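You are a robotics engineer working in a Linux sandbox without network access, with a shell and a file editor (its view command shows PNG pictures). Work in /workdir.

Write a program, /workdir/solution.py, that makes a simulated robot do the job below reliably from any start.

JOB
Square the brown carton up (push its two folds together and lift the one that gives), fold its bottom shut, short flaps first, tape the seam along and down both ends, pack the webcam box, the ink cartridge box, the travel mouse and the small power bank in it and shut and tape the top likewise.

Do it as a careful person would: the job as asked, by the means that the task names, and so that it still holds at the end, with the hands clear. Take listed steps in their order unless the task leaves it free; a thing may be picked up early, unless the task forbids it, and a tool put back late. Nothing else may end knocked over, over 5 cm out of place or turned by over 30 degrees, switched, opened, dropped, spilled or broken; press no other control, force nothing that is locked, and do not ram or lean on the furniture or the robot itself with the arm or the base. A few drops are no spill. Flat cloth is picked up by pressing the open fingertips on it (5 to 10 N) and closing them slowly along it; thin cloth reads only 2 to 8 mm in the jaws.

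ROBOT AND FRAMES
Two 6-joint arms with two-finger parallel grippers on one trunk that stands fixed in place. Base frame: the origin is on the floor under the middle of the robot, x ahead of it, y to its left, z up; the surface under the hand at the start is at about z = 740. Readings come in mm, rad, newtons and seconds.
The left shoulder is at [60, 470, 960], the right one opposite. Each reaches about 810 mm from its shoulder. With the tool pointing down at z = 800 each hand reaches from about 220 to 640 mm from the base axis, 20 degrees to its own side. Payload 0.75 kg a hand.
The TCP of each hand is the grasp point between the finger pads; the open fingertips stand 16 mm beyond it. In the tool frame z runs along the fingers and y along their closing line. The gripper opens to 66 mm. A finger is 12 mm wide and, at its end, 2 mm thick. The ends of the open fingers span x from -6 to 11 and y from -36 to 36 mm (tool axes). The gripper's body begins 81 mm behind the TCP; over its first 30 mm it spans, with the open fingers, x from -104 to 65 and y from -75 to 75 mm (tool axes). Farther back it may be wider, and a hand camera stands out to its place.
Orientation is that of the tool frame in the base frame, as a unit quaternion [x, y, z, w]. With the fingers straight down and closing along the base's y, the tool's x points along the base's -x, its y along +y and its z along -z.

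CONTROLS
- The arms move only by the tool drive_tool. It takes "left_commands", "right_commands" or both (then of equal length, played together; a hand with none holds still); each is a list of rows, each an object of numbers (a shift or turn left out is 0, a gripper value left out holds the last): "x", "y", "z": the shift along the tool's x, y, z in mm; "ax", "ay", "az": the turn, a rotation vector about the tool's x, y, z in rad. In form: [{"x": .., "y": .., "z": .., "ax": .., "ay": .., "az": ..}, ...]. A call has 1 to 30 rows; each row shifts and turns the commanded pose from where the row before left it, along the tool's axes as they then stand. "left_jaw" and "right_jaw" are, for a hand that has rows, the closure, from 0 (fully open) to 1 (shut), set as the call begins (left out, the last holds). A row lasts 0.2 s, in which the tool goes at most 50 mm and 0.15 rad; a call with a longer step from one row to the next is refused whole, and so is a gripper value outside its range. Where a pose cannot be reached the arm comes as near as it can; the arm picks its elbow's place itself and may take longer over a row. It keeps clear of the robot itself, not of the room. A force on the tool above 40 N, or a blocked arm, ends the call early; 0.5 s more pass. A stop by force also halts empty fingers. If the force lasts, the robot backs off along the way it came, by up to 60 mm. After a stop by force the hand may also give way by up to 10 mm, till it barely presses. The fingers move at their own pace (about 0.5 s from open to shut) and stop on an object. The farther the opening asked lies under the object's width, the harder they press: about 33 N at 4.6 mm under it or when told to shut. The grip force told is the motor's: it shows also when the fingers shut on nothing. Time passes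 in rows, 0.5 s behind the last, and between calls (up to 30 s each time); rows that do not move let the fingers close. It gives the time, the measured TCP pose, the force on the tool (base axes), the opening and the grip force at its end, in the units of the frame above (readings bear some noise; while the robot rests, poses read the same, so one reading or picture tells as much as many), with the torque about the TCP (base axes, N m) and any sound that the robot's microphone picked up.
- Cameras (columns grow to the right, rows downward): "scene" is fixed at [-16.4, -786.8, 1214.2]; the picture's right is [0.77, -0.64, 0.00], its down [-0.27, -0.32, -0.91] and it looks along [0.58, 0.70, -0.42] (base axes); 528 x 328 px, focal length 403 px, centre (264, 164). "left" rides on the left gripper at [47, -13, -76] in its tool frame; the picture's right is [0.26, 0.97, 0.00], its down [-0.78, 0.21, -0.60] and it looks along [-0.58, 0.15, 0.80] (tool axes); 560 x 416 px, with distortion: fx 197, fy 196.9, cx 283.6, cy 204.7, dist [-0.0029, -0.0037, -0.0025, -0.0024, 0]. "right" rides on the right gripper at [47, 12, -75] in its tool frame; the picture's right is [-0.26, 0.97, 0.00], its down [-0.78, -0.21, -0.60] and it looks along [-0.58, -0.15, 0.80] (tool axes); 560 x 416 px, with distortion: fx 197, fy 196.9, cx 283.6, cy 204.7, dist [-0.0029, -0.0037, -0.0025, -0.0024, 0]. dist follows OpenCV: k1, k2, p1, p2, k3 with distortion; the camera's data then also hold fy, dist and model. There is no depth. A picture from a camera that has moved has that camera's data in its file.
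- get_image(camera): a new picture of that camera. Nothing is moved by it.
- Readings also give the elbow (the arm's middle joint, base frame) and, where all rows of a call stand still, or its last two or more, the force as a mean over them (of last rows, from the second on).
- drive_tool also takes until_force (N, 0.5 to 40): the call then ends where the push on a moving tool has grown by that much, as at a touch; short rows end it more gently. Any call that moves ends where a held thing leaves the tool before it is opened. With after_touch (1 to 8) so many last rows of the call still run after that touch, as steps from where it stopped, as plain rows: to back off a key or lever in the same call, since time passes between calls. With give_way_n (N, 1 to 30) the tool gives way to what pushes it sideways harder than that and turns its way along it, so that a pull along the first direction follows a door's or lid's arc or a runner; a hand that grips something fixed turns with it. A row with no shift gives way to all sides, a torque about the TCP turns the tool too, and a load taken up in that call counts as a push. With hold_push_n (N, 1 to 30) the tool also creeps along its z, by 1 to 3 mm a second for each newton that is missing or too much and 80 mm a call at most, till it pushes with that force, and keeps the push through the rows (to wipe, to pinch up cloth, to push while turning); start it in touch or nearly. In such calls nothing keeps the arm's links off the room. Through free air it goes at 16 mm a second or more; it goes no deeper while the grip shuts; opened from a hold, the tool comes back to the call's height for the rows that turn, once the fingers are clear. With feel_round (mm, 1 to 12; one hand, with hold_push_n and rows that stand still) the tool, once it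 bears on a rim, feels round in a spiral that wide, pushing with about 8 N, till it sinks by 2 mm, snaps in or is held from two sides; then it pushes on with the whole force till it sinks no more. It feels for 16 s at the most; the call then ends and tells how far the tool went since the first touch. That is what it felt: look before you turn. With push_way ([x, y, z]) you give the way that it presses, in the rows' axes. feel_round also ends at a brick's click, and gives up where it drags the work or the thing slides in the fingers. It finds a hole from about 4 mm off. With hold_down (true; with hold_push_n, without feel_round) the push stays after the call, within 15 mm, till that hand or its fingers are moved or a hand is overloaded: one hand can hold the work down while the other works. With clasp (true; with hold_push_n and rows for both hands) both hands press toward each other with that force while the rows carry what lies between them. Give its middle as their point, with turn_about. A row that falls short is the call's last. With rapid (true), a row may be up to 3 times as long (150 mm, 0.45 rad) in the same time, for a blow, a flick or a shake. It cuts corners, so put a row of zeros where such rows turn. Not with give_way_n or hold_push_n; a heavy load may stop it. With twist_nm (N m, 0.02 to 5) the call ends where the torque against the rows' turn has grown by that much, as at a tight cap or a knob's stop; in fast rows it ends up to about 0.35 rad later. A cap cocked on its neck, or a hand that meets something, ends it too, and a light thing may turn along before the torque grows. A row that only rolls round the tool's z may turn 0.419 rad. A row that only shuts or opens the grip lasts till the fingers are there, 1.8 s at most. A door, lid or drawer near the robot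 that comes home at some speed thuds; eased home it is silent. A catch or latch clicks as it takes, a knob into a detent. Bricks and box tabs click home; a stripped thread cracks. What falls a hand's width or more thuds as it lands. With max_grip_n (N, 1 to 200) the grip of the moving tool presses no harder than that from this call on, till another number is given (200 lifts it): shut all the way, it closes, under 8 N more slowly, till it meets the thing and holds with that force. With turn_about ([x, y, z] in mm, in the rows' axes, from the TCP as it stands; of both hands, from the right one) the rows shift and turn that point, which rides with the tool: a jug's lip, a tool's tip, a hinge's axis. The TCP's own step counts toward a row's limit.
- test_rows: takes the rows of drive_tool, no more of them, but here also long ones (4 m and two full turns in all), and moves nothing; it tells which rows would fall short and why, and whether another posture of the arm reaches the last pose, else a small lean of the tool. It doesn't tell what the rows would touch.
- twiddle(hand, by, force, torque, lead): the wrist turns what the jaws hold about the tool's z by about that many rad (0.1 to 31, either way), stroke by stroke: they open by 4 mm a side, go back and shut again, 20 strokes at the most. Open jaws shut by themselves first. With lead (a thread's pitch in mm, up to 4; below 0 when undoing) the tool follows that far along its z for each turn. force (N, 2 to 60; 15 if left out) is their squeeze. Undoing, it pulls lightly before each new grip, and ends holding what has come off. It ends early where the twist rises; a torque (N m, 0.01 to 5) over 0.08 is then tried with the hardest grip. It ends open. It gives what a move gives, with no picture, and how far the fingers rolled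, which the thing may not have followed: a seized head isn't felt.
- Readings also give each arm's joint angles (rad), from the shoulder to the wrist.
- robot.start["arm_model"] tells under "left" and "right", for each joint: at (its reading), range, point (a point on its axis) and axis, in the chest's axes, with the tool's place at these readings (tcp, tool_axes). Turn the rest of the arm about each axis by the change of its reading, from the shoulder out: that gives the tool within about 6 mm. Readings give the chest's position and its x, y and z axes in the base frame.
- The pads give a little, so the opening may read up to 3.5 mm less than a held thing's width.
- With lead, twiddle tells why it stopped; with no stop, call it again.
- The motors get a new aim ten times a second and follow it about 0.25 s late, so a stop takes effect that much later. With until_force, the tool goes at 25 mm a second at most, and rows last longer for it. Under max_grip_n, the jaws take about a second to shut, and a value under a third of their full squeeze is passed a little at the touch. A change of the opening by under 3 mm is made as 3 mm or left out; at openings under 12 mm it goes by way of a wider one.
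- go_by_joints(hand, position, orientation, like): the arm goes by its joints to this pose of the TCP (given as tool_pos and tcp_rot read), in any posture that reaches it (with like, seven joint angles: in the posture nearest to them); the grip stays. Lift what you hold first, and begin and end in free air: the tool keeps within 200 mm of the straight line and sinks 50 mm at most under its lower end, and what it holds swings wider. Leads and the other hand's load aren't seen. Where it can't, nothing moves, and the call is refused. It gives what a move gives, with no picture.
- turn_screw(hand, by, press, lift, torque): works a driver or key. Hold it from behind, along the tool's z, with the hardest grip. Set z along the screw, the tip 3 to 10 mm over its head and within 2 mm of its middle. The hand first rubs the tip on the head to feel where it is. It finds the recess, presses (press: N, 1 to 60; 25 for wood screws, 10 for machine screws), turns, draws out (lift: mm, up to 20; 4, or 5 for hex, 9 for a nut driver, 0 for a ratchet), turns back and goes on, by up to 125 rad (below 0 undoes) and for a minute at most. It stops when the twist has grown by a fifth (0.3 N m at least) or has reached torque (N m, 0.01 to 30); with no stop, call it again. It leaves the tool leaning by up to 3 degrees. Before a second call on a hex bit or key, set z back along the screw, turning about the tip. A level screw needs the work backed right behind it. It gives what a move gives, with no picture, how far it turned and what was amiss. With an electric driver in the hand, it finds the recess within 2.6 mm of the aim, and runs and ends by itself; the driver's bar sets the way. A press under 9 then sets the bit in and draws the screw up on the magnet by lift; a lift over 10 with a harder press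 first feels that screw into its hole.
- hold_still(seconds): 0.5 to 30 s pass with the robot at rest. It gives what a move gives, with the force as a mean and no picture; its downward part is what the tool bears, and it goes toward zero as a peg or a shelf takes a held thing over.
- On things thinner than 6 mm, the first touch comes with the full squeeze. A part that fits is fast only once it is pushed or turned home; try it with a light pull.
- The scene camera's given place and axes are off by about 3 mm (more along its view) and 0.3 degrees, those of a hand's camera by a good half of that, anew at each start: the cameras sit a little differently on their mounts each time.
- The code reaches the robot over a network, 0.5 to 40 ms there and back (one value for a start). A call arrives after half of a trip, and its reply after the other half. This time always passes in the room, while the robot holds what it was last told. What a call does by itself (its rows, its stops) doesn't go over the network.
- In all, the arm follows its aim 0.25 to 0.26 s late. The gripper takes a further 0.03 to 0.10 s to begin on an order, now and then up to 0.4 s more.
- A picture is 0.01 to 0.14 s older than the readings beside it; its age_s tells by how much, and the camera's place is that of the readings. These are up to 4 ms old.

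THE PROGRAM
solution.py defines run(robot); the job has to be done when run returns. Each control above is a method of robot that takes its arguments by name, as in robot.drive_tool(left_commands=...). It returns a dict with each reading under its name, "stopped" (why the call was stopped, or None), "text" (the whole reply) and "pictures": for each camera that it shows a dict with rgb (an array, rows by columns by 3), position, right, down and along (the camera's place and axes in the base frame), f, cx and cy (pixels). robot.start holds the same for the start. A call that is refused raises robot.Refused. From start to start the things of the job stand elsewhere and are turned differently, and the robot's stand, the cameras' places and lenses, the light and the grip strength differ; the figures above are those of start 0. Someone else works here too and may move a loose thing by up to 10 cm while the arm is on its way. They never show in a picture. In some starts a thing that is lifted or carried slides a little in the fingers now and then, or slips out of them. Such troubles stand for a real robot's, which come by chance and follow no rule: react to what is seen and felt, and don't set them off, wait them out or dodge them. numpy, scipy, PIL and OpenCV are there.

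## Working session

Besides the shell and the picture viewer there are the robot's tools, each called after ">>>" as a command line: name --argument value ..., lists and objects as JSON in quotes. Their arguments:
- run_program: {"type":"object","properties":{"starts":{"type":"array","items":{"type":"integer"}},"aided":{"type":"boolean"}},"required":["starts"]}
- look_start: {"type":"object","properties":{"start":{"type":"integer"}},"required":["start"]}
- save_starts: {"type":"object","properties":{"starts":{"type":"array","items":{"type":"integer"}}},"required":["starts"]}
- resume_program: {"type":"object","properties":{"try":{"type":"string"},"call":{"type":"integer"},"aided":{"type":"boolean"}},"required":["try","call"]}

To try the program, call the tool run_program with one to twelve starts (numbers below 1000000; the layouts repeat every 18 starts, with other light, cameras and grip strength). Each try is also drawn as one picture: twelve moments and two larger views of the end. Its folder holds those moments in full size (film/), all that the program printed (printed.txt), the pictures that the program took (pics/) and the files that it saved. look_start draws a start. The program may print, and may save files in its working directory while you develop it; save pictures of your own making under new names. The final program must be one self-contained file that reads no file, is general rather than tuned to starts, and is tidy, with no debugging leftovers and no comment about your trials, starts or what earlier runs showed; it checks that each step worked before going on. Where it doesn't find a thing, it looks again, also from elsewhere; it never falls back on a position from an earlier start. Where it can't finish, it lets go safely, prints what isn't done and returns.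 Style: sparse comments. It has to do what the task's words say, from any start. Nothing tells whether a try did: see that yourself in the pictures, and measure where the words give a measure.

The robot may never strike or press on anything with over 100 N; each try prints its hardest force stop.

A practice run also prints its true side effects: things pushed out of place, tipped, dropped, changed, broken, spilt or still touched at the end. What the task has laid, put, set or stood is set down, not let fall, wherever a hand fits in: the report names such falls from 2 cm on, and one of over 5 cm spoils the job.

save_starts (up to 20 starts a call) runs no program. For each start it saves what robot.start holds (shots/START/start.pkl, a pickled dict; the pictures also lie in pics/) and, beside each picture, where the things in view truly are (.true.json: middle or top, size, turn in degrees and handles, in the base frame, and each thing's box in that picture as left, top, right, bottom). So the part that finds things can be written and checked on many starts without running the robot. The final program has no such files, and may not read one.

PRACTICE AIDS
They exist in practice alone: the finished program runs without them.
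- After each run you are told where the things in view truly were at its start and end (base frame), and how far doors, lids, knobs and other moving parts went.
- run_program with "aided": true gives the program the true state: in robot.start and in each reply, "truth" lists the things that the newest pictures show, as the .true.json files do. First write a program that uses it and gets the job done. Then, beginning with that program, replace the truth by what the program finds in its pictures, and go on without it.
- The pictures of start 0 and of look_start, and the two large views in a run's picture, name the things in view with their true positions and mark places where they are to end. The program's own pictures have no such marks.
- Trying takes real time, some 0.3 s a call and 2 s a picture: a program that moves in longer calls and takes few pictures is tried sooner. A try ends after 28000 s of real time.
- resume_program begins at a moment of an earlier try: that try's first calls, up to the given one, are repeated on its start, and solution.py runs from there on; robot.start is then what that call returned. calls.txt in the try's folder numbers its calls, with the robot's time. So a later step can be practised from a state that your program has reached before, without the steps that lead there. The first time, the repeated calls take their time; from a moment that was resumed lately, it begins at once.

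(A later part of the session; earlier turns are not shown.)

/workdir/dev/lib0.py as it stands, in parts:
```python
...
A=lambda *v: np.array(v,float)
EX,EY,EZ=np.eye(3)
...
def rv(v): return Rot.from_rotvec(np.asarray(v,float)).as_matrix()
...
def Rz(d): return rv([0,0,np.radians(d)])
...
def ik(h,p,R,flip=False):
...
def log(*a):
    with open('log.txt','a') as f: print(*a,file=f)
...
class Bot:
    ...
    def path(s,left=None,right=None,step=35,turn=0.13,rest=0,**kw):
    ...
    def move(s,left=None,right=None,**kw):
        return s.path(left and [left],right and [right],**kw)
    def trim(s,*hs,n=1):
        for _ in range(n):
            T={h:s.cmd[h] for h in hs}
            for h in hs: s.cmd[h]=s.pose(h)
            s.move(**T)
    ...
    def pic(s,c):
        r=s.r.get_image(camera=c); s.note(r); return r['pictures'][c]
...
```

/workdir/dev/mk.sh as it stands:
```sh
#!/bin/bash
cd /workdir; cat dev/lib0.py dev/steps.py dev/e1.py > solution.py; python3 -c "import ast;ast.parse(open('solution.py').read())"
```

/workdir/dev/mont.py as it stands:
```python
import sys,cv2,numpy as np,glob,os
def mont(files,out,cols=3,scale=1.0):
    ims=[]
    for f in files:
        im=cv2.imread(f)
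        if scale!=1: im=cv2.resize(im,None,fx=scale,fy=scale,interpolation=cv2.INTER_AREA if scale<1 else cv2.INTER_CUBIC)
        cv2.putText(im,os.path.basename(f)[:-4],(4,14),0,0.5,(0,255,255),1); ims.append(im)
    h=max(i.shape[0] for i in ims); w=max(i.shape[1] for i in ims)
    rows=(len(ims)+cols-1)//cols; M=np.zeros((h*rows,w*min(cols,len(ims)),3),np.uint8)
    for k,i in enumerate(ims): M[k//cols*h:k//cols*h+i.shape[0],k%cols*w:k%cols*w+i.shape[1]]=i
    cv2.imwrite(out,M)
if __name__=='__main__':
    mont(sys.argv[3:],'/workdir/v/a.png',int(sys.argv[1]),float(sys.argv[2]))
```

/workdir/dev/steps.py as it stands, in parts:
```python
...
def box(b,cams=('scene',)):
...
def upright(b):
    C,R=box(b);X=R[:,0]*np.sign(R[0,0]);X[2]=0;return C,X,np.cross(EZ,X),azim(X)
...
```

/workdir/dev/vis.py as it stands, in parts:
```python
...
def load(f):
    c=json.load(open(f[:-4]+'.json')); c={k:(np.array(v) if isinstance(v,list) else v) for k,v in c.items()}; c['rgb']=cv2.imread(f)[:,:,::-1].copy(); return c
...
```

```bash
cd /workdir; cat dev/lib0.py; cat dev/steps.py; cat dev/e1.py
```

```text
import numpy as np, cv2, time, json, pickle
from scipy.spatial.transform import Rotation as Rot
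np.set_printoptions(precision=1, suppress=True, linewidth=200)
A=lambda *v: np.array(v,float)
EX,EY,EZ=np.eye(3)
def unit(v):
    v=np.asarray(v,float); return v/np.linalg.norm(v)
def rv(v): return Rot.from_rotvec(np.asarray(v,float)).as_matrix()
def logr(R): return Rot.from_matrix(R).as_rotvec()
def Rz(d): return rv([0,0,np.radians(d)])
def Ry(d): return rv([0,np.radians(d),0])
def Rx(d): return rv([np.radians(d),0,0])
DOWN=np.diag([-1.,1,-1])
def frame(z,y):
    z=unit(z); y=np.asarray(y,float); y=unit(y-z*(y@z)); return np.c_[np.cross(y,z),y,z]
def tool(az,tilt,roll=0):
    "fingers lean by tilt from straight down toward azimuth az"
    return Rz(az)@Ry(-tilt)@DOWN@Rz(roll)
SH={'left':A(60,470,960),'right':A(60,-470,960)}
LO=np.degrees([-3.05,-1.815,0.035,-3.05,-1.83,-3.05]);HI=np.degrees([3.05,1.22,3.106,3.05,2.199,3.05])
def ik(h,p,R,flip=False):
    w=p-200*R[:,2]-SH[h]; az=np.degrees(np.arctan2(w[1],w[0])); r=np.hypot(w[0],w[1]); d=np.hypot(r,w[2])
    c=(d*d-305.9**2-300**2)/(2*305.9*300)
    if c>1: return None
    e=np.arccos(c); u=np.arctan2(r,w[2])-np.arctan2(300*np.sin(e),305.9+300*c)
    M=(Rz(az)@Ry(np.degrees(u+e))).T@R
    q5=np.arccos(np.clip(M[2,2],-1,1)); q4=np.arctan2(M[1,2],M[0,2]); q6=np.arctan2(M[2,1],-M[2,0])
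    if flip: q5=-q5; q4-=np.pi*np.sign(q4); q6-=np.pi*np.sign(q6)
    s=-1 if h=='left' else 1
    return np.degrees([s*np.radians(az),u-0.196,e+0.196,s*q4,q5,s*q6])
def log(*a):
    with open('log.txt','a') as f: print(*a,file=f)
def at(tip,R): return (tip-R@A(3,0,16),R)
def on(pt,R,loc): return (pt-R@A(*loc),R)
class Bot:
    def __init__(s,robot):
        s.r=robot; s.last=robot.start; s.T={}; s.note(robot.start); s.quiet=False
        s.cmd={h:s.pose(h) for h in('left','right')}
    def note(s,r):
        for t in r.get('truth') or []: s.T[t['name'].replace('brown carton ','')]=t
    def pose(s,h):
        return np.array(s.last[h+'_tool_pos'],float),Rot.from_quat(s.last[h+'_tcp_rot']).as_matrix()
    def q(s,h): return np.degrees(np.array(s.last[h+'_joint angles'])[[0,1,3,4,5,6]])
    def report(s,hs):
        for h in hs:
            p,R=s.pose(h); c=s.cmd[h]
            log(h[0],'t',s.last['clock'],'cmd',c[0],'err',p-c[0],np.degrees(logr(R@c[1].T)),'F',s.last[h+'_force'],'op',s.last[h+'_opening'],'q',s.q(h).round().astype(int))
        extra=[l for l in s.last['text'].split('\n') if not l.startswith(('left_','right_','clock','chest','left joints','right joints','stops so far'))]
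        if extra: log('   !!',extra)
    def qn(s,h,p,R,q0):
        c=[q for q in (ik(h,p,R),ik(h,p,R,True)) if q is not None]
        if not c: return q0
        c=[q0+(q-q0+180)%360-180 for q in c]
        return min(c,key=lambda q:np.abs(q-q0).sum())
    def path(s,left=None,right=None,step=35,turn=0.13,rest=0,**kw):
        T={h:[s.cmd[h]]+[(np.array(p,float),R) for p,R in t] for h,t in(('left',left),('right',right)) if t is not None}
        P={h:[t[0]] for h,t in T.items()}; q={h:s.qn(h,*T[h][0],s.q(h)) for h in T}
        mid=lambda a,b,f:(a[0]+f*(b[0]-a[0]),a[1]@rv(f*logr(a[1].T@b[1])))
        for k in range(1,len(next(iter(T.values())))):
            n=1
            for h,t in T.items():
                n=max(n,int(np.ceil(np.linalg.norm(t[k][0]-t[k-1][0])/step)),int(np.ceil(np.linalg.norm(logr(t[k-1][1].T@t[k][1]))/turn)))
            f=0
            while f<1-1e-6:
                d=min(1/n,1-f)
                for _ in range(6):
                    N={h:mid(T[h][k-1],T[h][k],f+d) for h in T}; qq={h:s.qn(h,*N[h],q[h]) for h in T}
                    if max(np.abs(qq[h]-q[h]).max() for h in T)<11: break
                    d/=2
                f+=d;q=qq
                for h in T:
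                    P[h].append(N[h])
                    if (q[h]<LO).any() or (q[h]>HI).any(): log('   LIMIT',h,q[h])
        rows={h:[dict(zip(('x','y','z','ax','ay','az'),map(float,[*(a[1].T@(b[0]-a[0])),*logr(a[1].T@b[1])]))) for a,b in zip(t,t[1:])]+[{'x':0}]*rest for h,t in P.items()}
        n=len(rows[h])
        for i in range(0,n,30):
            s.last=s.r.drive_tool(**{h+'_commands':rows[h][i:i+30] for h in T},**kw); s.note(s.last)
            bad=s.last['stopped'] or 'out of reach' in s.last['text']
            if bad: break
        for h in T: s.cmd[h]=T[h][-1]
        if not s.quiet or bad: s.report(T)
        if not bad:
            with open('rec.txt','a') as f:
                for h in T: print(json.dumps([h,list(s.cmd[h][0]),s.cmd[h][1].tolist()]+[s.last[h+k] for k in('_tool_pos','_tcp_rot','_joint angles','_force','_moment')]+[rest]),file=f)
        if bad:
            for h in T: s.cmd[h]=s.pose(h)
        return s.last
    def move(s,left=None,right=None,**kw):
        return s.path(left and [left],right and [right],**kw)
    def trim(s,*hs,n=1):
        for _ in range(n):
            T={h:s.cmd[h] for h in hs}
            for h in hs: s.cmd[h]=s.pose(h)
            s.move(**T)
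    def jaw(s,h,v,n=3,**kw):
        s.last=s.r.drive_tool(**{h+'_commands':[{'x':0}]*n,h+'_jaw':v},**kw); s.note(s.last); s.report([h]); log('   grip',s.last[h+'_finger_force'])
    def joints(s,h,p,R,like=None):
        kw={} if like is None else {'like':[float(v) for v in np.insert(np.radians(like),2,0)]}
        s.last=s.r.go_by_joints(hand=h,position=[float(v) for v in p],orientation=[float(v) for v in Rot.from_matrix(R).as_quat()],**kw); s.note(s.last)
        s.cmd[h]=(np.array(p,float),R); s.report([h])
    def pic(s,c):
        r=s.r.get_image(camera=c); s.note(r); return r['pictures'][c]
    def angles(s,tag=''):
        g=lambda n: s.T.get(n,{}).get('now')
        c=s.T.get('brown carton',{})
        log('  >>',tag,'wall',g('right wall'),g('left wall'),'B',[g(n+' bottom flap') for n in('left','right','front','back')],'T',[g(n+' top flap') for n in('left','right','front','back')],c.get('centre'),c.get('yaw'),c.get('tilt'))
    def wait(s,t):
        s.last=s.r.hold_still(seconds=t); s.note(s.last)
def shift(b,name,to,yaw_to):
    t=b.T[name];c=np.array(t['centre']);yaw=t['yaw']+(90 if t['size'][0]<t['size'][1] else 0)
    az=np.degrees(np.arctan2(c[1]-470,c[0]-60)); yaw=az+(yaw-az+90)%180-90
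    R=tool(yaw,0);z=A(0,0,max(c[2],760))-A(0,0,c[2])
    b.move(left=(c+90*EZ,R),left_jaw=0);b.move(left=(c+z,R),step=15);b.jaw('left',1,4,max_grip_n=15)
    q=A(*to,c[2]);R2=tool(yaw_to,0)
    b.path(left=[(c+90*EZ,R),(q+90*EZ,R2),(q+z+2*EZ,R2)],step=25);b.jaw('left',0,3,max_grip_n=200);b.move(left=(q+90*EZ,R2))
RT=(9,0,16);LC=(-4,0,16);TIP=(3,0,16)
def carton(b):
    c=b.T['brown carton']; return A(*c['centre'][:2],740),c['yaw'],Rz(c['yaw'])@EX
def drag(b,to,yaw_to):
    C,yaw,e=carton(b)
    def P(C,yaw,dz):
        e=Rz(yaw)@EX
        return on(C-85*e+(7+dz)*EZ,tool(yaw,25),RT),on(C+95*e+(11+dz)*EZ,tool(yaw+150,15),RT)
    l,r=P(C,yaw,50);b.move(left=l,right=r,left_jaw=1,right_jaw=1)
    l,r=P(C,yaw,-8);b.move(left=l,right=r,step=15,rest=1)
    l,r=P(A(*to,740),yaw_to,-8);b.move(left=l,right=r,step=15,turn=.05,rest=1)
    l,r=P(A(*to,740),yaw_to,60);b.move(left=l,right=r)
def square(b,amax=138,hold=1):
    C,yaw,e=carton(b)
    L=C-110*e; H=C+110*e+3*EZ
    RL=tool(yaw,30,-90); RR=tool(yaw+190,33)
    b.path(left=[on(L-12*e+50*EZ,RL,TIP),on(L-12*e-8*EZ,RL,TIP)],right=[on(H+170*e+50*EZ,RR,RT),on(H+170*e-4*EZ,RR,RT)],step=20,left_jaw=1,right_jaw=1,rest=1)
    for ov,up in ((22,-2),(30,15),(36,30),(44,30),(52,30)):
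        b.move(right=on(H+(158-ov)*e+up*EZ,RR,RT),step=8,rest=2)
        if b.T['right wall']['now']>3: break
    b.angles('pop %d'%ov)
    U=lambda a,e=e:e*np.cos(np.radians(a))+EZ*np.sin(np.radians(a))
    def F(a,push,down=0):
        p=H+150*U(a)
        return p+push*unit(L-p)-down*U(a)
    for a,pu,tl in ((20,28,30),(35,26,33),(50,24,38),(65,22,44),(78,20,48),(90,18,50)):
        b.move(left=on(L-12*e-6*EZ,tool(yaw,tl,-90),TIP),right=on(F(a,pu),RR,LC),step=8,rest=1);b.angles(a)
    b.move(right=on(F(92,12,10),RR,LC),step=8,rest=1);b.angles('press')
    C2,y2,e2=carton(b);RL=tool(yaw,25,-90)
    top=lambda a,dz: on(C2+30*e2+150*U(a,e2)+(6.4+dz)*EZ,RL,TIP)
    b.path(left=[on(L-70*e+40*EZ,tool(yaw,45,-90),TIP),on(L-90*e+200*EZ,RL,TIP),top(92,30)]);b.quiet=False;b.move(left=top(94,-26),step=10,rest=1);b.angles('press');b.pic('scene')
    b.move(right=on(F(87,-50,-30),RR,LC),step=15);b.angles('right off')
    for a in (105,120,amax):
        b.move(left=top(a,-24+(a-105)*.35),step=10,rest=1);b.angles(a)
    b.wait(hold);b.angles('wait');b.pic('scene')
    for a in (120,105,90):
        b.move(left=top(a,-14),step=10,rest=1);b.angles(a)
    b.move(left=top(90,50));b.angles('off')
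    b.wait(3);b.angles('wait');b.pic('scene')
def clasp(C,yaw,half,phi,tilt=65,roll=180):
    e=Rz(yaw)@EX; W=rv(-e*np.radians(phi)); loc=(10,0,16) if roll else (-5,0,16)
    return dict(left=on(C-half*e,W@tool(yaw,tilt,roll),loc),right=on(C+half*e,W@tool(yaw+180,tilt,roll),loc))
def look(b,cams=('scene',)):
    b.T={k:v for k,v in b.T.items() if 'flap' not in k and 'wall' not in k}
    for c in cams: b.pic(c)
def box(b,cams=('scene',)):
    "centre and axes (X left to right, Y to front, Z to top)"
    look(b,cams)
    a=np.radians(b.T.get('right wall',b.T.get('left wall',{'now':90}))['now']);s=75*np.cos(a);h=75*np.sin(a)
    M={'front':(-s,h+1.5,50.5),'back':(s,-h-1.5,50.5),'left':(-111.5,0,47),'right':(111.5,0,47)};P=[];Q=[]
    for n,m in M.items():
        for e,k in(('top',1),('bottom',-1)):
            t=b.T.get('%s %s flap'%(n,e))
            if t: P.append(A(*m)*A(1,1,k));Q.append(t['pivot'])
    P=np.array(P);Q=np.array(Q);r,rs=Rot.align_vectors(Q-Q.mean(0),P-P.mean(0));R=r.as_matrix()
    C=Q.mean(0)-R@P.mean(0);log('  box',C,'X',R[:,0]*100,'Z',R[:,2]*100,'n',len(P),'res',round(rs,1))
    return C,R
def azim(v): return float(np.degrees(np.arctan2(v[1],v[0])))
def flapgrip(C,R,sy,sz,beta=20,dev=25,flip=1,back=0,x=0,depth=50):
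    "tool pose pinching the long flap at side sy (Y) and end sz (Z), bent outward by beta"
    n=sy*R[:,1];o=sz*R[:,2];c,s=np.cos(np.radians(beta)),np.sin(np.radians(beta))
    o,n=c*o+s*n,c*n-s*o
    z=-o*np.cos(np.radians(dev))+R[:,0]*np.sin(np.radians(dev))
    return C+R@A(x,75*sy,50.5*sz)+depth*o-back*z,frame(z,flip*n)
def standup(b,to,yaw_to):
    C,R=box(b);X=R[:,0]
    G=lambda C,R,**k: flapgrip(C,R,-1,-1,flip=FL,**k)
    b.move(left=(A(330,120,1000),tool(-40,30,-90*FL)),right=(A(380,-380,980),tool(20,0)),left_jaw=0)
    b.path(left=[G(C,R,back=60),G(C,R)],step=20,rest=1);b.jaw('left',1,4);box(b);b.angles('pinch')
    R1=Rz(yaw_to-azim(X))@rv(-X*np.pi/2)@R;C1=A(*to,866)
    P=[]
    for f in (.15,.3,.45,.6,.8,1):
        Rf=Rz(f**1.3*(yaw_to-azim(X)))@rv(-X*np.pi/2*f)@R
        z=740+75*abs(Rf[2,1])+125.5*abs(Rf[2,2])+25
        P.append(G(A(*(C+f*(C1-C))[:2],z)-35*np.sin(np.pi*f)*EX,Rf,beta=20-18*f,dev=25+10*f))
    b.path(left=P[:3],step=25,turn=.1)
    b.path(left=P[3:],step=25,turn=.1,rest=2);box(b);b.angles('hang')
    b.move(left=G(C1,R1,beta=2,dev=35),step=8,rest=1);box(b);b.angles('down')
    b.jaw('left',0.4,3);b.move(left=G(C1,R1,beta=2,dev=35,back=80),step=20)
FL=1
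def arc(hinge,inw,a,r,off):
    c,s=np.cos(np.radians(a)),np.sin(np.radians(a))
    return hinge+r*(c*EZ+s*inw)+off*(s*EZ-c*inw)
def shorts(b):
    C,R=box(b);X=R[:,0]
    if X[1]>0: X=-X
    yaw=azim(X)
    def P(a,r=50,off=4,tl=30):
        return dict(left=on(arc(C-111*X+47*EZ,X,a,r,off),tool(yaw,tl,-90),TIP),right=on(arc(C+111*X+47*EZ,-X,a,r,off),tool(yaw+180,tl,90),TIP))
    b.move(**P(0,115,50),left_jaw=1,right_jaw=1);b.move(**P(0,50,25),rest=1)
    for a,tl in ((10,30),(30,30),(55,30),(80,25),(105,22),(125,20),(145,20)):
        b.move(**P(a,50,0,tl),step=12,rest=1);box(b);b.angles(a)
    b.move(**P(85,50,0,25),step=12,rest=1);box(b);b.angles('back')
    b.move(**P(40,140,0,30),rest=3);box(b);b.angles('off')
def turnbox(b,to,yaw_to):
    C,R=box(b);sz=1 if R[2,2]>0 else -1;sy=1 if R[0,1]>0 else -1
    X=R[:,0];sx=1 if X[1]<0 else -1;d=yaw_to-azim(sx*X)
    G=lambda C,R,**k: flapgrip(C,R,sy,sz,flip=-sy*-sz*sx,beta=0,dev=30*sx,depth=52,**k)
    log(ik('left',*G(C,R)))
    b.move(left=G(C,R,back=70),right=(A(380,-380,1000),tool(20,0)),left_jaw=.3)
    b.move(left=G(C,R),step=15,rest=1);b.jaw('left',1,4)
    C1=A(*to,C[2]);b.path(left=[G(C+f*(C1-C)+8*EZ,Rz(f*d)@R) for f in(.3,.6,1)]+[G(C1,Rz(d)@R)],step=20,turn=.1,rest=1)
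    b.jaw('left',.3,3);b.move(left=G(C1,Rz(d)@R,back=70))
def upright(b):
    C,R=box(b);X=R[:,0]*np.sign(R[0,0]);X[2]=0;return C,X,np.cross(EZ,X),azim(X)
def longs(b):
    C,X,Y,yaw=upright(b)
    RL=tool(yaw-65,36,-90);RR=tool(yaw+85,36,90)
    def P(i,h):
        return dict(left=on(C+(76-i)*Y+(50+h)*EZ,RL,TIP),right=on(C-(76-i)*Y+(50+h)*EZ,RR,TIP))
    b.move(**P(-40,100),left_jaw=1,right_jaw=1);b.move(**P(-22,52));b.trim('left','right');b.report(('left','right'))
    for i,h in ((20,52),(45,50),(60,40),(58,15),(52,-18)):
        b.move(**P(i,h),step=12,rest=1+5*(h<0));box(b);b.angles(i);b.report(('left','right'))
        if b.last['stopped']: break
    b.move(**P(35,50));b.move(**P(10,100));box(b);b.angles('off')
def straddle(b,x=-50,press=22):
    C,X,Y,yaw=upright(b)
    RR=tool(yaw+85,30,90);RL=tool(yaw-10,35)
    r=lambda a,off=0: on(arc(C+60*X-76*Y+50*EZ,Y,a,48,off),RR,TIP)
    l=lambda a,off=0: on(arc(C+x*X+76*Y+50*EZ,-Y,a,42,off),RL,(9,33,16))
    b.move(left=l(30,70),right=r(35,25),left_jaw=0)
    b.path(right=[r(65),r(90,-12)],step=15)
    b.path(left=[l(35,25),l(65),l(90,-press)],step=15,rest=1);box(b);b.angles('both')
    b.move(right=r(90,60));box(b);b.angles('left')
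def getgun(b):
    b.move(right=(A(380,-450,950),tool(0,0)),right_jaw=0);b.pic('right')
    g=b.T.get('blue tape gun',{'yaw':-10,'handles':[[455,-539,769]]});yaw=g['yaw'];p=A(*g['handles'][0])+52*Rz(yaw)@EX
    az=azim(p-SH['right']);d=yaw-az;s=-1 if d>0 else 1
    if abs(d)<7: yaw=az-7*s
    R=tool(yaw+180*s,0)
    b.path(right=[(A(400,-480,920),tool(az+90*s,0)),(p+70*EZ,R)],turn=.14);b.move(right=(p-6*EZ,R),step=15,rest=1);b.jaw('right',1,4)
    b.path(right=[(p+150*EZ,R),(A(400,-450,1050),R)],step=25)
    b.path(right=[(A(400,-450,1050),tool(az+90*s,0)),(A(400,-450,1050),tool(az,0))],turn=.14,rest=2)
GT=35
def gunpose(pt,a,lean=0):
    "tool pose with the roller's axis at pt, travel toward a+90"
    R=tool(a,GT);w=Rz(a)@EX;t=Rz(a+90)@EX;L=rv(-w*np.radians(lean))
    return pt+L@(184.5*EZ-33*t),L@R
def run(robot):
    b=Bot(robot);b.quiet=True
    longs(b);b.quiet=False
    straddle(b);b.quiet=True
    if b.T['back bottom flap']['now']<80: return
    getgun(b);b.pic('scene');b.report(['right']);b.pic('right');log(b.T.get('blue tape gun'))
```

>>> resume_program --try "034_start17" --call 129 --aided true

```text
start 17: the program ran to its end; ended at 258 s after 33 calls; force stops 0; side effects: spares carton back bottom is still touched; spares carton front bottom is still touched; spares gun is still touched; picture: runs/036_start17/film.png
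truly, at the start (base frame, mm): brown carton middle [430.0, -156.0, 742.0], turned -78.0 degrees; webcam box middle [330.0, 61.0, 765.0], turned -174.0 degrees; brown carton inside top [386.0, -165.0, 818.0], turned -78.0 degrees; ink cartridge box middle [507.0, 255.0, 764.0], turned 125.0 degrees; travel mouse middle [452.0, 78.0, 756.0], turned -115.0 degrees; small power bank middle [588.0, 127.0, 751.0], turned 7.0 degrees; brown carton left wall middle [422.0, -122.0, 748.0], turned to 2.0 degrees (shut 90.0, open 0.0); brown carton left bottom flap middle [339.0, -139.0, 748.0], turned to 0.0 degrees (shut 90.0, open 0.0); brown carton back bottom flap middle [374.0, -321.0, 751.0], turned to 0.0 degrees (shut 90.0, open 0.0); brown carton front bottom flap middle [343.0, -175.0, 742.0], turned to 0.0 degrees (shut 90.0, open 0.0); brown carton back wall middle [461.0, -303.0, 751.0], turned to 178.0 degrees (shut 90.0, open 0.0); brown carton left top flap middle [505.0, -104.0, 748.0], turned to 0.0 degrees (shut 90.0, open 0.0); brown carton right bottom flap middle [385.0, -355.0, 744.0], turned to -0.0 degrees (shut 90.0, open 0.0); brown carton right wall middle [468.0, -337.0, 744.0], turned to 2.0 degrees (shut 90.0, open 0.0); brown carton front top flap middle [517.0, -138.0, 742.0], turned to 0.0 degrees (shut 90.0, open 0.0); brown carton back top flap middle [548.0, -284.0, 751.0], turned to 0.0 degrees (shut 90.0, open 0.0)
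truly, at the end (base frame, mm): brown carton middle [346.0, -117.0, 866.0], turned -29.0 degrees; webcam box middle [324.0, 394.0, 765.0], turned 180.0 degrees; brown carton inside top [383.0, -50.0, 911.0], turned -29.0 degrees; ink cartridge box middle [507.0, 255.0, 764.0], turned 125.0 degrees; travel mouse middle [447.0, 394.0, 756.0], turned -91.0 degrees; small power bank middle [588.0, 127.0, 751.0], turned 7.0 degrees; brown carton left bottom flap middle [319.0, -13.0, 913.0], turned to 90.0 degrees (shut 90.0, open 0.0); brown carton front bottom flap middle [365.0, -84.0, 917.0], turned to 90.3 degrees (shut 90.0, open 0.0); brown carton back bottom flap middle [401.0, -16.0, 917.0], turned to 90.3 degrees (shut 90.0, open 0.0); blue tape gun middle [357.0, -460.0, 1012.0], turned 174.0 degrees; brown carton left wall middle [285.0, 5.0, 866.0], turned to 90.6 degrees (shut 90.0, open 0.0); brown carton back wall middle [420.0, 18.0, 866.0], turned to 89.4 degrees (shut 90.0, open 0.0); brown carton right bottom flap middle [447.0, -86.0, 913.0], turned to 90.0 degrees (shut 90.0, open 0.0); brown carton left top flap middle [285.0, 5.0, 781.0], turned to -0.0 degrees (shut 90.0, open 0.0); brown carton right wall middle [480.0, -104.0, 866.0], turned to 90.6 degrees (shut 90.0, open 0.0); brown carton front top flap middle [346.0, -116.0, 778.0], turned to 1.2 degrees (shut 90.0, open 0.0)
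truly, parts that move: brown carton left wall turns from 90 (shut) to 0 (open) degrees: 2 at the start, 2 to 92.4 on the way, 90.6 at the end; brown carton left bottom flap turns from 90 (shut) to 0 (open) degrees: 0 at the start, 0 to 92 on the way, 90 at the end; brown carton back bottom flap turns from 90 (shut) to 0 (open) degrees: 0 at the start, -1.4 to 90.5 on the way, 90.3 at the end; brown carton front bottom flap turns from 90 (shut) to 0 (open) degrees: 0 at the start, -1.2 to 90.4 on the way, 90.3 at the end; brown carton back wall turns from 90 (shut) to 0 (open) degrees: 178 at the start, 87.6 to 178 on the way, 89.4 at the end; brown carton left top flap turns from 90 (shut) to 0 (open) degrees: 0 at the start, 0 to 0 on the way, -0 at the end; brown carton right bottom flap turns from 90 (shut) to 0 (open) degrees: -0 at the start, -0 to 92.7 on the way, 90 at the end; brown carton right wall turns from 90 (shut) to 0 (open) degrees: 2 at the start, 2 to 92.4 on the way, 90.6 at the end
```

```bash
cd /workdir; cat dev/show.sh; W=170 dev/show.sh 9 3 0.8 ""; ls runs/036_start17 runs/036_start17/pics; tail -35 runs/036_start17/calls.txt | cut -c1-100
```

```text
#!/bin/bash
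# show.sh n cols scale pattern : log of the last run and a montage of its last n pictures
cd /workdir/runs; d=$(ls -d [0-9]* | sort -n | tail -1); echo $d
[ -f $d/log.txt ] && tail -${L:-60} $d/log.txt | cut -c1-${W:-220}
cd $d/pics; python3 /workdir/dev/mont.py ${2:-3} ${3:-1} $(ls *${4}.png | sort -n | tail -${1:-3})
036_start17
  box [367.5 -70.3 866.4] X [ 89.9 -43.8  -0.1] Z [  -0.1    0.  -100. ] n 7 res 1.3
l t 219.6 cmd [413.5  27.2 981.4] err [ 0.8  0.9 -0.2] [-0.2  0.2 -0. ] F [-1.1, 0.7, 2.7] op 0.0 q [42 27 75 32 57 29]
r t 219.6 cmd [ 322.3 -168.   981.4] err [ 0.   0.3 -1.4] [-0.2  0.1  0.1] F [-1.0, -0.6, 3.5] op 0.0 q [ 45  -9 123  16  32  65]
  box [376.4 -68.3 866.4] X [ 87.1 -49.1  -0.2] Z [  -0.1    0.1 -100. ] n 7 res 1.7
  >> 20 wall 87.6 87.6 B [87.5, 87.4, 13.7, 11.4] T [-0.0, None, 0.0, -0.1] [336.0, -134.0, 866.0] -29.0 90
l t 221.1 cmd [395.1 -10.6 981.4] err [17.9 19.3 -6.7] [1.2 0.  1.4] F [-6.0, 17.2, 0.1] op 0.0 q [45 29 71 29 57 34]
r t 221.1 cmd [ 340.7 -130.2  981.4] err [-1.1 -7.9 -7.9] [-1.3  0.7  0.2] F [-9.3, -15.0, 0.2] op 0.0 q [ 47  -2 116  13  32  68]
  box [383.5 -63.9 866.4] X [ 84.5 -53.4  -0.2] Z [  -0.1    0.1 -100. ] n 7 res 1.3
  >> 45 wall 87.4 87.4 B [88.4, 88.4, 35.7, 35.0] T [-0.0, None, -0.0, 1.2] [340.0, -127.0, 866.0] -32.0 90
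l t 222.5 cmd [384.2 -33.  979.4] err [33.  26.3 -6.9] [ 1.2 -0.5  2.9] F [-4.6, 19.0, -1.4] op 0.0 q [46 32 67 27 57 37]
r t 222.5 cmd [ 351.6 -107.7  979.4] err [ -0.1 -10.8 -11.3] [-1.9  1.1 -0.1] F [-9.6, -16.4, -1.7] op 0.0 q [ 48   3 111  12  33  70]
  box [384.5 -60.6 866.4] X [ 83.8 -54.6  -0.1] Z [  -0.1    0.  -100. ] n 7 res 1.4
  >> 60 wall 87.4 87.4 B [88.8, 89.0, 53.4, 61.8] T [-0.0, None, 0.0, 2.9] [340.0, -123.0, 866.0] -33.0 90
l t 223.7 cmd [377.6 -46.5 969.4] err [25.2 17.9 -3.4] [ 0.6 -0.6  2. ] F [-4.0, 14.6, 0.5] op 0.0 q [48 34 66 27 55 39]
r t 223.7 cmd [358.2 -94.2 969.4] err [ 0.7 -8.8 -7.8] [-1.5  0.8  0.1] F [-7.6, -13.8, 2.1] op 0.0 q [ 48   6 109  11  32  71]
  box [386.  -57.7 866.4] X [ 83.8 -54.5  -0.3] Z [  -0.2    0.1 -100. ] n 7 res 1.8
  >> 58 wall 87.6 87.6 B [89.1, 89.4, 67.3, 78.2] T [-0.0, None, -0.1, 4.2] [342.0, -120.0, 866.0] -33.0 90
l t 225.1 cmd [378.5 -44.7 944.4] err [17.8  7.2  5.8] [-0.7 -0.8  1.6] F [4.2, 0.0, 7.3] op 0.0 q [49 34 68 29 51 37]
r t 225.1 cmd [357.3 -96.  944.4] err [7.4 0.5 7.3] [ 0.6 -0.7 -0.5] F [2.0, -1.3, 9.3] op 0.0 q [ 48   7 110  13  27  70]
  box [382.2 -59.7 866.4] X [ 83.8 -54.5  -0.2] Z [  -0.1    0.1 -100. ] n 7 res 1.3
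  >> 52 wall 88.8 88.8 B [92.0, 92.7, 90.4, 90.5] T [-0.0, None, 2.6, 1.1] [339.0, -123.0, 866.0] -33.0 90
l t 227.5 cmd [381.1 -39.3 911.4] err [ 9.8 -1.5 23.4] [-2.1 -1.   0.6] F [1.1, 4.2, 18.0] op 0.0 q [50 35 71 32 48 33]
r t 227.5 cmd [ 354.7 -101.4  911.4] err [10.6  5.5 21.1] [ 2.4 -2.2 -0.5] F [0.0, -2.8, 19.8] op 0.0 q [ 48   9 114  18  20  65]
  box [375.4 -57.3 866.4] X [ 84.4 -53.6  -0.2] Z [  -0.2    0.  -100. ] n 7 res 1.5
  >> off wall 92.4 92.4 B [88.7, 88.7, 48.1, 48.5] T [-0.0, None, 1.8, 0.8] [337.0, -124.0, 866.0] -33.0 90
  box [375.4 -57.3 866.4] X [ 84.4 -53.6  -0.2] Z [  -0.2    0.  -100. ] n 7 res 1.5
l t 231.9 cmd [ 371.7   44.  1006. ] err [  0.9  -1.6 -12.8] [0.6 1.5 0.3] F [7.0, -10.9, 0.4] op 65.9 q [ 57  14  90 -11  43  21]
r t 231.9 cmd [ 386.6 -155.8  983.9] err [-6.   1.5 -4.6] [-0.4  0.5  1.1] F [-7.3, -4.8, -2.8] op 0.0 q [ 42   3 108   9  41  73]
r t 233.9 cmd [ 408.6 -121.3  918.3] err [ 5.3  6.1 15. ] [ 1.7 -1.5  0.1] F [-1.1, -0.1, 14.6] op 0.0 q [ 43  14 103  10  32  73]
l t 236.8 cmd [327.9 -24.9 912.7] err [10.8 -0.7 23.7] [-2.2 -1.7  0.2] F [-2.3, 8.3, 19.3] op 65.3 q [ 65  24  88 -24  34  39]
  box [386.5 -43.3 866.2] X [ 87.2 -49.    0. ] Z [  -0.    -0.1 -100. ] n 7 res 1.6
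  >> both wall 90.7 90.7 B [90.1, 90.1, 90.3, 89.3] T [-0.0, -0.0, -4.2, None] [350.0, -111.0, 866.0] -29.0 90
r t 238.0 cmd [ 408.6 -121.3  990.3] err [ -0.5  -0.6 -17.7] [-1.2  1.4  0.5] F [0.7, -0.2, -5.3] op 0.0 q [43 11 98  7 44 76]
  box [383.5 -48.6 866.4] X [ 87.2 -48.9  -0.2] Z [  -0.1    0.2 -100. ] n 7 res 1.4
  >> left wall 90.7 90.7 B [90.1, 90.1, 90.3, 90.3] T [-0.0, None, 0.3, 3.2] [347.0, -116.0, 866.0] -29.0 90
r t 249.1 cmd [ 506.2 -548.   763. ] err [ 4.7  6.9 -3. ] [ 0.4 -0.2  0.6] F [0.5, -0.3, 4.6] op 22.4 q [  -9   38   94    1   48 -173]
   grip 20.9
r t 258.2 cmd [ 400. -450. 1050.] err [  3.1   3.3 -12.1] [0.4 1.7 1.1] F [7.4, 0.0, -4.1] op 21.9 q [ 4 -2 96  1 87 12]
{'name': 'blue tape gun', 'centre': [357.0, -460.0, 1012.0], 'size': [307.0, 125.0, 58.0], 'yaw': 174.0, 'tilt': 46, 'foot_top_z': [878.0, 1146.0], 'handles': [[424.0, -4
runs/036_start17:
calls.txt
film
film.png
log.txt
pics
printed.txt
rec.txt
solution.py

runs/036_start17/pics:
168_scene.json
168_scene.png
173_scene.json
173_scene.png
175_scene.json
175_scene.png
177_scene.json
177_scene.png
179_scene.json
179_scene.png
181_scene.json
181_scene.png
184_scene.json
184_scene.png
185_scene.json
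185_scene.png
189_scene.json
189_scene.png
191_scene.json
191_scene.png
193_right.json
193_right.png
200_scene.json
200_scene.png
201_right.json
201_right.png
128 214.3 s drive_tool
129 215.3 s drive_tool
130 215.3 s get_image
131 217.9 s drive_tool
132 218.8 s drive_tool
133 219.6 s drive_tool
134 221.1 s drive_tool
135 221.2 s get_image
136 222.5 s drive_tool
137 222.6 s get_image
138 223.7 s drive_tool
139 223.8 s get_image
140 225.1 s drive_tool
141 225.2 s get_image
142 227.5 s drive_tool
143 227.6 s get_image
144 228.7 s drive_tool
145 229.7 s drive_tool
146 229.7 s get_image
147 229.8 s get_image
148 231.9 s drive_tool
149 233.9 s drive_tool
150 236.8 s drive_tool
151 236.8 s get_image
152 238.0 s drive_tool
153 238.1 s get_image
154 240.6 s drive_tool
155 240.6 s get_image
156 245.4 s drive_tool
157 247.4 s drive_tool
158 249.1 s drive_tool
159 252.7 s drive_tool
160 258.2 s drive_tool
161 258.2 s get_image
162 258.3 s get_image
```

View /workdir/v/a.png

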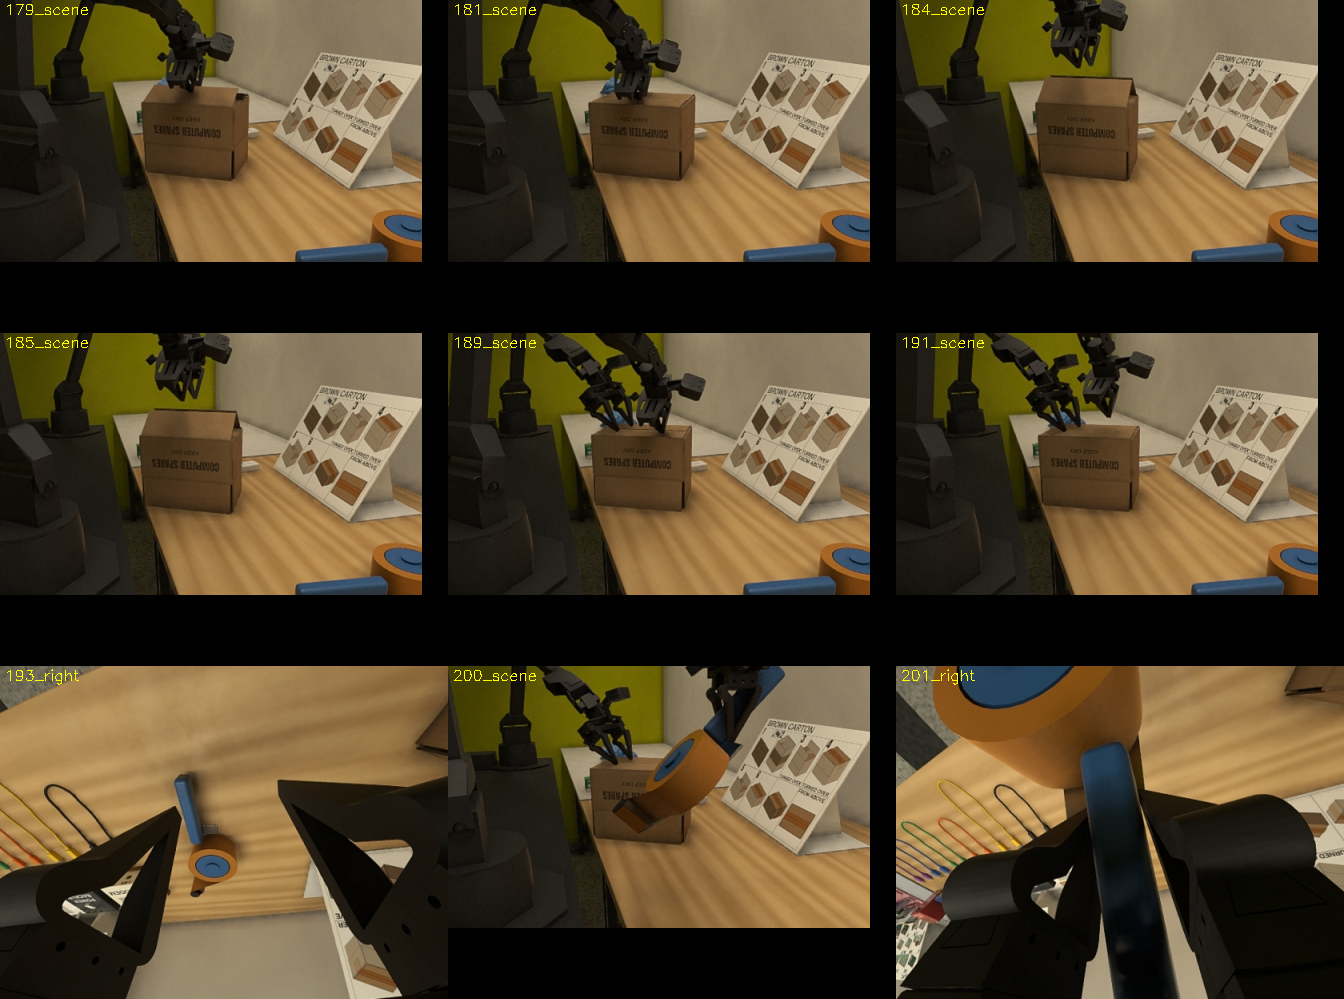

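```bash
cd /workdir; tail -1 runs/036_start17/log.txt; python3 - <<'E'
import json
for s in (17,0):
    import glob
    for f in glob.glob(f'shots/{s}/**/*.true.json',recursive=True):
        for t in json.load(open(f))['things']:
            if 'gun' in t['name'] or 'tape' in t['name']: print(s,f,t)
E
```

```text
{'name': 'blue tape gun', 'centre': [357.0, -460.0, 1012.0], 'size': [307.0, 125.0, 58.0], 'yaw': 174.0, 'tilt': 46, 'foot_top_z': [878.0, 1146.0], 'handles': [[424.0, -450.0, 1079.0]]}
```

```bash
cd /workdir; python3 - <<'E'
import cv2
a=cv2.imread('runs/036_start17/pics/200_scene.png')
b=cv2.resize(a[0:260,170:480],None,fx=3,fy=3,interpolation=cv2.INTER_CUBIC)
cv2.imwrite('v/b.png',b)
E
```

```text
(no output)
```

View /workdir/v/b.png

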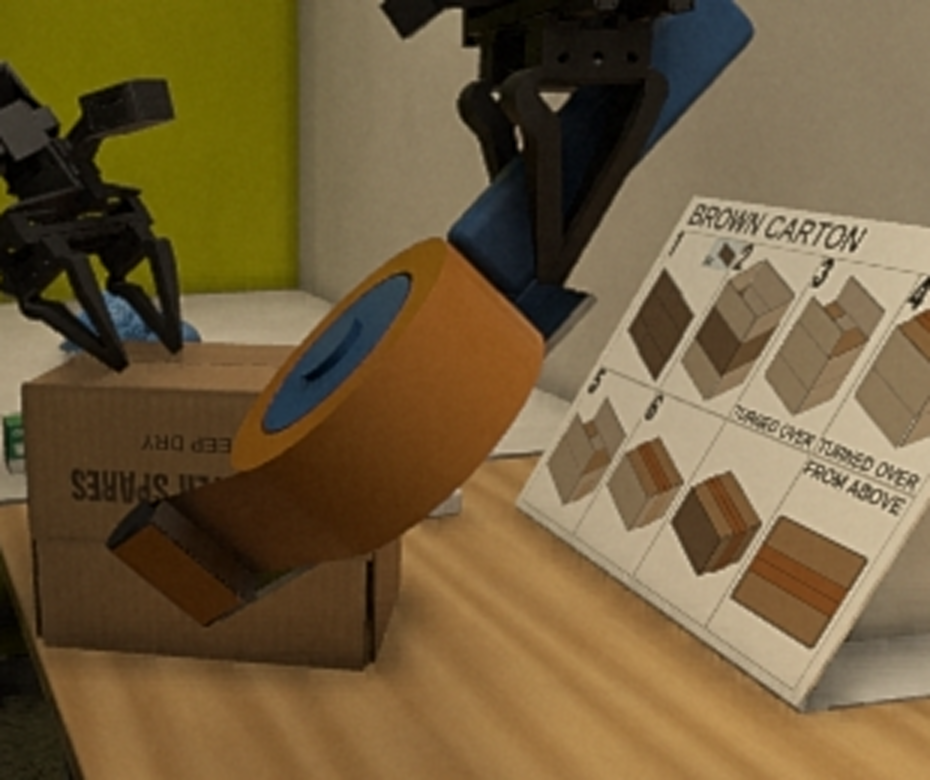

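```bash
cd /workdir; python3 - <<'E'
s=open('dev/steps.py').read()
s=s[:s.index('GT=35')]+'''PIV=46
def gunG(piv):
    c,s=np.cos(np.radians(piv)),np.sin(np.radians(piv))
    return np.c_[A(c,0,s),-EY,A(s,0,-c)]
def gunpose(pt,a,lean=0,side=0):
    "tool pose with the roller's axis at pt, travel toward a+90"
    t=Rz(a+90)@EX;w=np.cross(-EZ,-t);G=gunG(PIV)
    Rg=rv(np.cross(EZ,t)*np.radians(lean))@rv(t*np.radians(side))@np.c_[-EZ,-t,w]
    return pt-Rg@A(192.5,-33,13),Rg@G.T
def gunlog(b):
    g=b.T.get('blue tape gun');log('   gun',g and (g['centre'],g['yaw'],g['tilt'],g['handles']),[ (k,v) for k,v in b.T.items() if 'tape' in k and 'gun' not in k])
'''
open('dev/steps.py','w').write(s)
E
cat > dev/e1.py <<'E'
def run(robot):
    b=Bot(robot)
    C,X,Y,yaw=upright(b);a=yaw+90
    P=lambda x,z,lean=0: gunpose(C+x*X+(50.5+z)*EZ,a,lean)
    b.path(right=[P(175,60),P(165,-30)],rest=1);b.trim('right');b.pic('scene');gunlog(b)
    b.move(right=P(100,-30),step=10,rest=2);b.pic('scene');gunlog(b)
    b.move(right=P(100,0),step=10,rest=1);b.pic('scene');gunlog(b)
    b.move(right=P(90,10),step=10,rest=1);b.pic('scene');gunlog(b)
    b.move(right=P(70,0),step=10,rest=1);b.pic('scene');gunlog(b)
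    b.move(right=P(40,0),step=10,rest=1);b.pic('scene');gunlog(b);b.pic('left');b.pic('right');box(b)
E
dev/mk.sh; python3 - <<'E'
exec(open('/workdir/dev/lib0.py').read()+open('/workdir/dev/steps.py').read())
C=A(383.5,-48.6,866.4);yaw=-29;X=Rz(yaw)@EX
for x,z,l in ((175,60,0),(165,-30,0),(100,0,0),(0,0,0),(-110,0,0),(-110,0,40),(-125,-40,40),(-125,-40,60),(-125,-40,80)):
    p,R=gunpose(C+x*X+(50.5+z)*EZ,yaw+90,l);print(x,z,l,p,R[:,2]*100,ik('right',p,R))
E
```

```text
175 60 0 [ 571.7 -138.1 1169.4] [ 33.7  60.8 -71.9] [ 25.3  40.8  15.8  24.   85.7 -29.2]
165 -30 0 [ 563.  -133.2 1079.4] [ 33.7  60.8 -71.9] [ 26.3  26.4  59.6  27.6  58.7 -41.7]
100 0 0 [ 506.1 -101.7 1109.4] [ 33.7  60.8 -71.9] [ 33.1  18.9  65.6  22.8  57.2 -33.7]
0 0 0 [ 418.7  -53.2 1109.4] [ 33.7  60.8 -71.9] [ 45.4  10.8  77.3  14.2  49.8 -20.6]
-110 0 0 [ 322.5    0.1 1109.4] [ 33.7  60.8 -71.9] [60.8  7.8 81.5  0.2 46.8 -0.3]
-110 0 40 [ 207.5   63.8 1085.6] [ 74.1  38.3 -55.1] [ 90.1  19.9  75.  -55.2  64.6  28.2]
-125 -40 40 [ 194.4   71.1 1045.6] [ 74.1  38.3 -55.1] [ 91.7  22.6  78.6 -58.   62.5  35. ]
-125 -40 60 [ 149.1   96.2 1001.7] [ 88.2  30.6 -36. ] [ 99.8  36.6  71.1 -72.2  75.3  35.6]
-125 -40 80 [119.7 112.5 942.8] [ 95.6  26.4 -12.5] [104.   52.5  62.7 -84.1  85.6  31.8]
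```

>>> resume_program --try "036_start17" --call 162 --aided true

```text
start 17: the program ran to its end; ended at 272 s after 17 calls; force stops 0; side effects: spares carton back bottom is still touched; spares carton front bottom is still touched; spares gun is still touched; picture: runs/037_start17/film.png
truly, at the start (base frame, mm): brown carton middle [430.0, -156.0, 742.0], turned -78.0 degrees; webcam box middle [330.0, 61.0, 765.0], turned -174.0 degrees; brown carton inside top [386.0, -165.0, 818.0], turned -78.0 degrees; ink cartridge box middle [507.0, 255.0, 764.0], turned 125.0 degrees; travel mouse middle [452.0, 78.0, 756.0], turned -115.0 degrees; small power bank middle [588.0, 127.0, 751.0], turned 7.0 degrees; brown carton left wall middle [422.0, -122.0, 748.0], turned to 2.0 degrees (shut 90.0, open 0.0); brown carton left bottom flap middle [339.0, -139.0, 748.0], turned to 0.0 degrees (shut 90.0, open 0.0); brown carton back bottom flap middle [374.0, -321.0, 751.0], turned to 0.0 degrees (shut 90.0, open 0.0); brown carton front bottom flap middle [343.0, -175.0, 742.0], turned to 0.0 degrees (shut 90.0, open 0.0); brown carton back wall middle [461.0, -303.0, 751.0], turned to 178.0 degrees (shut 90.0, open 0.0); brown carton left top flap middle [505.0, -104.0, 748.0], turned to 0.0 degrees (shut 90.0, open 0.0); brown carton right bottom flap middle [385.0, -355.0, 744.0], turned to -0.0 degrees (shut 90.0, open 0.0); brown carton right wall middle [468.0, -337.0, 744.0], turned to 2.0 degrees (shut 90.0, open 0.0); brown carton front top flap middle [517.0, -138.0, 742.0], turned to 0.0 degrees (shut 90.0, open 0.0); brown carton back top flap middle [548.0, -284.0, 751.0], turned to 0.0 degrees (shut 90.0, open 0.0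)
truly, at the end (base frame, mm): brown carton middle [346.0, -117.0, 866.0], turned -29.0 degrees; webcam box middle [324.0, 394.0, 765.0], turned 180.0 degrees; brown carton inside top [383.0, -51.0, 911.0], turned -29.0 degrees; ink cartridge box middle [507.0, 255.0, 764.0], turned 125.0 degrees; travel mouse middle [447.0, 394.0, 756.0], turned -91.0 degrees; small power bank middle [588.0, 127.0, 751.0], turned 7.0 degrees; brown carton left bottom flap middle [318.0, -14.0, 913.0], turned to 90.0 degrees (shut 90.0, open 0.0); brown carton front bottom flap middle [364.0, -84.0, 917.0], turned to 90.3 degrees (shut 90.0, open 0.0); brown carton back bottom flap middle [401.0, -16.0, 917.0], turned to 90.3 degrees (shut 90.0, open 0.0); blue tape gun middle [461.0, -95.0, 1075.0], turned -28.0 degrees; brown carton left wall middle [285.0, 5.0, 866.0], turned to 90.6 degrees (shut 90.0, open 0.0); brown carton back wall middle [419.0, 17.0, 866.0], turned to 89.4 degrees (shut 90.0, open 0.0); brown carton right bottom flap middle [446.0, -87.0, 913.0], turned to 90.0 degrees (shut 90.0, open 0.0); brown carton left top flap middle [285.0, 5.0, 781.0], turned to -0.0 degrees (shut 90.0, open 0.0); brown carton right wall middle [480.0, -105.0, 866.0], turned to 90.6 degrees (shut 90.0, open 0.0); brown carton front top flap middle [346.0, -117.0, 778.0], turned to 1.5 degrees (shut 90.0, open 0.0)
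truly, parts that move: brown carton left wall turns from 90 (shut) to 0 (open) degrees: 2 at the start, 2 to 90.6 on the way, 90.6 at the end; brown carton left bottom flap turns from 90 (shut) to 0 (open) degrees: 0 at the start, 0 to 92 on the way, 90 at the end; brown carton back bottom flap turns from 90 (shut) to 0 (open) degrees: 0 at the start, 0 to 90.5 on the way, 90.3 at the end; brown carton front bottom flap turns from 90 (shut) to 0 (open) degrees: 0 at the start, -1.1 to 90.4 on the way, 90.3 at the end; brown carton back wall turns from 90 (shut) to 0 (open) degrees: 178 at the start, 87.6 to 178 on the way, 89.4 at the end; brown carton left top flap turns from 90 (shut) to 0 (open) degrees: 0 at the start, 0 to 0 on the way, -0 at the end; brown carton right bottom flap turns from 90 (shut) to 0 (open) degrees: -0 at the start, -0 to 92.7 on the way, 90 at the end; brown carton right wall turns from 90 (shut) to 0 (open) degrees: 2 at the start, 2 to 92.4 on the way, 90.6 at the end
```

```bash
cd /workdir; W=170 dev/show.sh 9 3 0.85 ""
```

```text
037_start17
  box [382.8 -49.8 866.5] X [ 87.1 -49.1   0. ] Z [   0.   -0. -100.] n 8 res 1.9
r t 262.7 cmd [ 561.6 -135.6 1079.5] err [  6.   -2.  -17.6] [-2.   1.3 -0.9] F [20.5, 9.5, 0.9] op 21.9 q [ 26  28  60  25  59 -40]
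r t 263.4 cmd [ 561.6 -135.6 1079.5] err [ 0.2 -0.8  1.6] [-0.  -0.2 -0.3] F [18.4, 9.7, 1.6] op 21.9 q [ 26  25  61  27  58 -41]
   gun ([569.0, -154.0, 1028.0], -46.0, 90, [[553.0, -143.0, 1121.0]]) []
r t 265.9 cmd [ 505.  -103.7 1079.5] err [  8.7 -11.1   4.3] [-0.9 -1.9 -0.5] F [18.8, 7.2, -0.1] op 21.9 q [ 32  18  72  23  51 -37]
   gun ([524.0, -134.0, 1033.0], -28.0, 90, [[502.0, -121.0, 1124.0]]) []
r t 267.2 cmd [ 505.  -103.7 1109.5] err [  6.3 -12.5  -0.5] [-1.4 -1.5 -0.6] F [1.5, -3.7, -10.4] op 21.9 q [ 32  18  67  21  56 -34]
   gun ([522.0, -136.0, 1058.0], -35.0, 90, [[500.0, -122.0, 1150.0]]) []
r t 268.4 cmd [ 496.3  -98.8 1119.5] err [ 3.8 -9.4  2.4] [-1.1 -1.5 -0.6] F [4.4, -2.5, -7.9] op 22.4 q [ 34  17  67  20  57 -32]
   gun ([512.0, -128.0, 1071.0], -34.0, 90, [[488.0, -114.0, 1162.0]]) []
r t 269.8 cmd [ 478.9  -89.  1109.5] err [-3.4  0.6 17.1] [ 0.8 -2.2  0.4] F [12.6, 7.3, 5.8] op 21.9 q [ 37  14  70  20  54 -30]
   !! ['heard: rip']
   gun ([486.0, -107.0, 1075.0], -31.0, 90, [[466.0, -95.0, 1167.0]]) []
r t 271.4 cmd [ 452.7  -74.3 1109.5] err [-2.6 -2.2 16.4] [ 0.9 -2.3  0. ] F [11.5, 7.4, 6.4] op 21.9 q [ 41  11  74  17  51 -27]
   !! ['heard: rip']
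   gun ([461.0, -95.0, 1075.0], -28.0, 90, [[440.0, -84.0, 1167.0]]) []
  box [382.5 -49.9 866.4] X [ 87.2 -49.   -0.2] Z [  -0.1    0.1 -100. ] n 6 res 1.2
```

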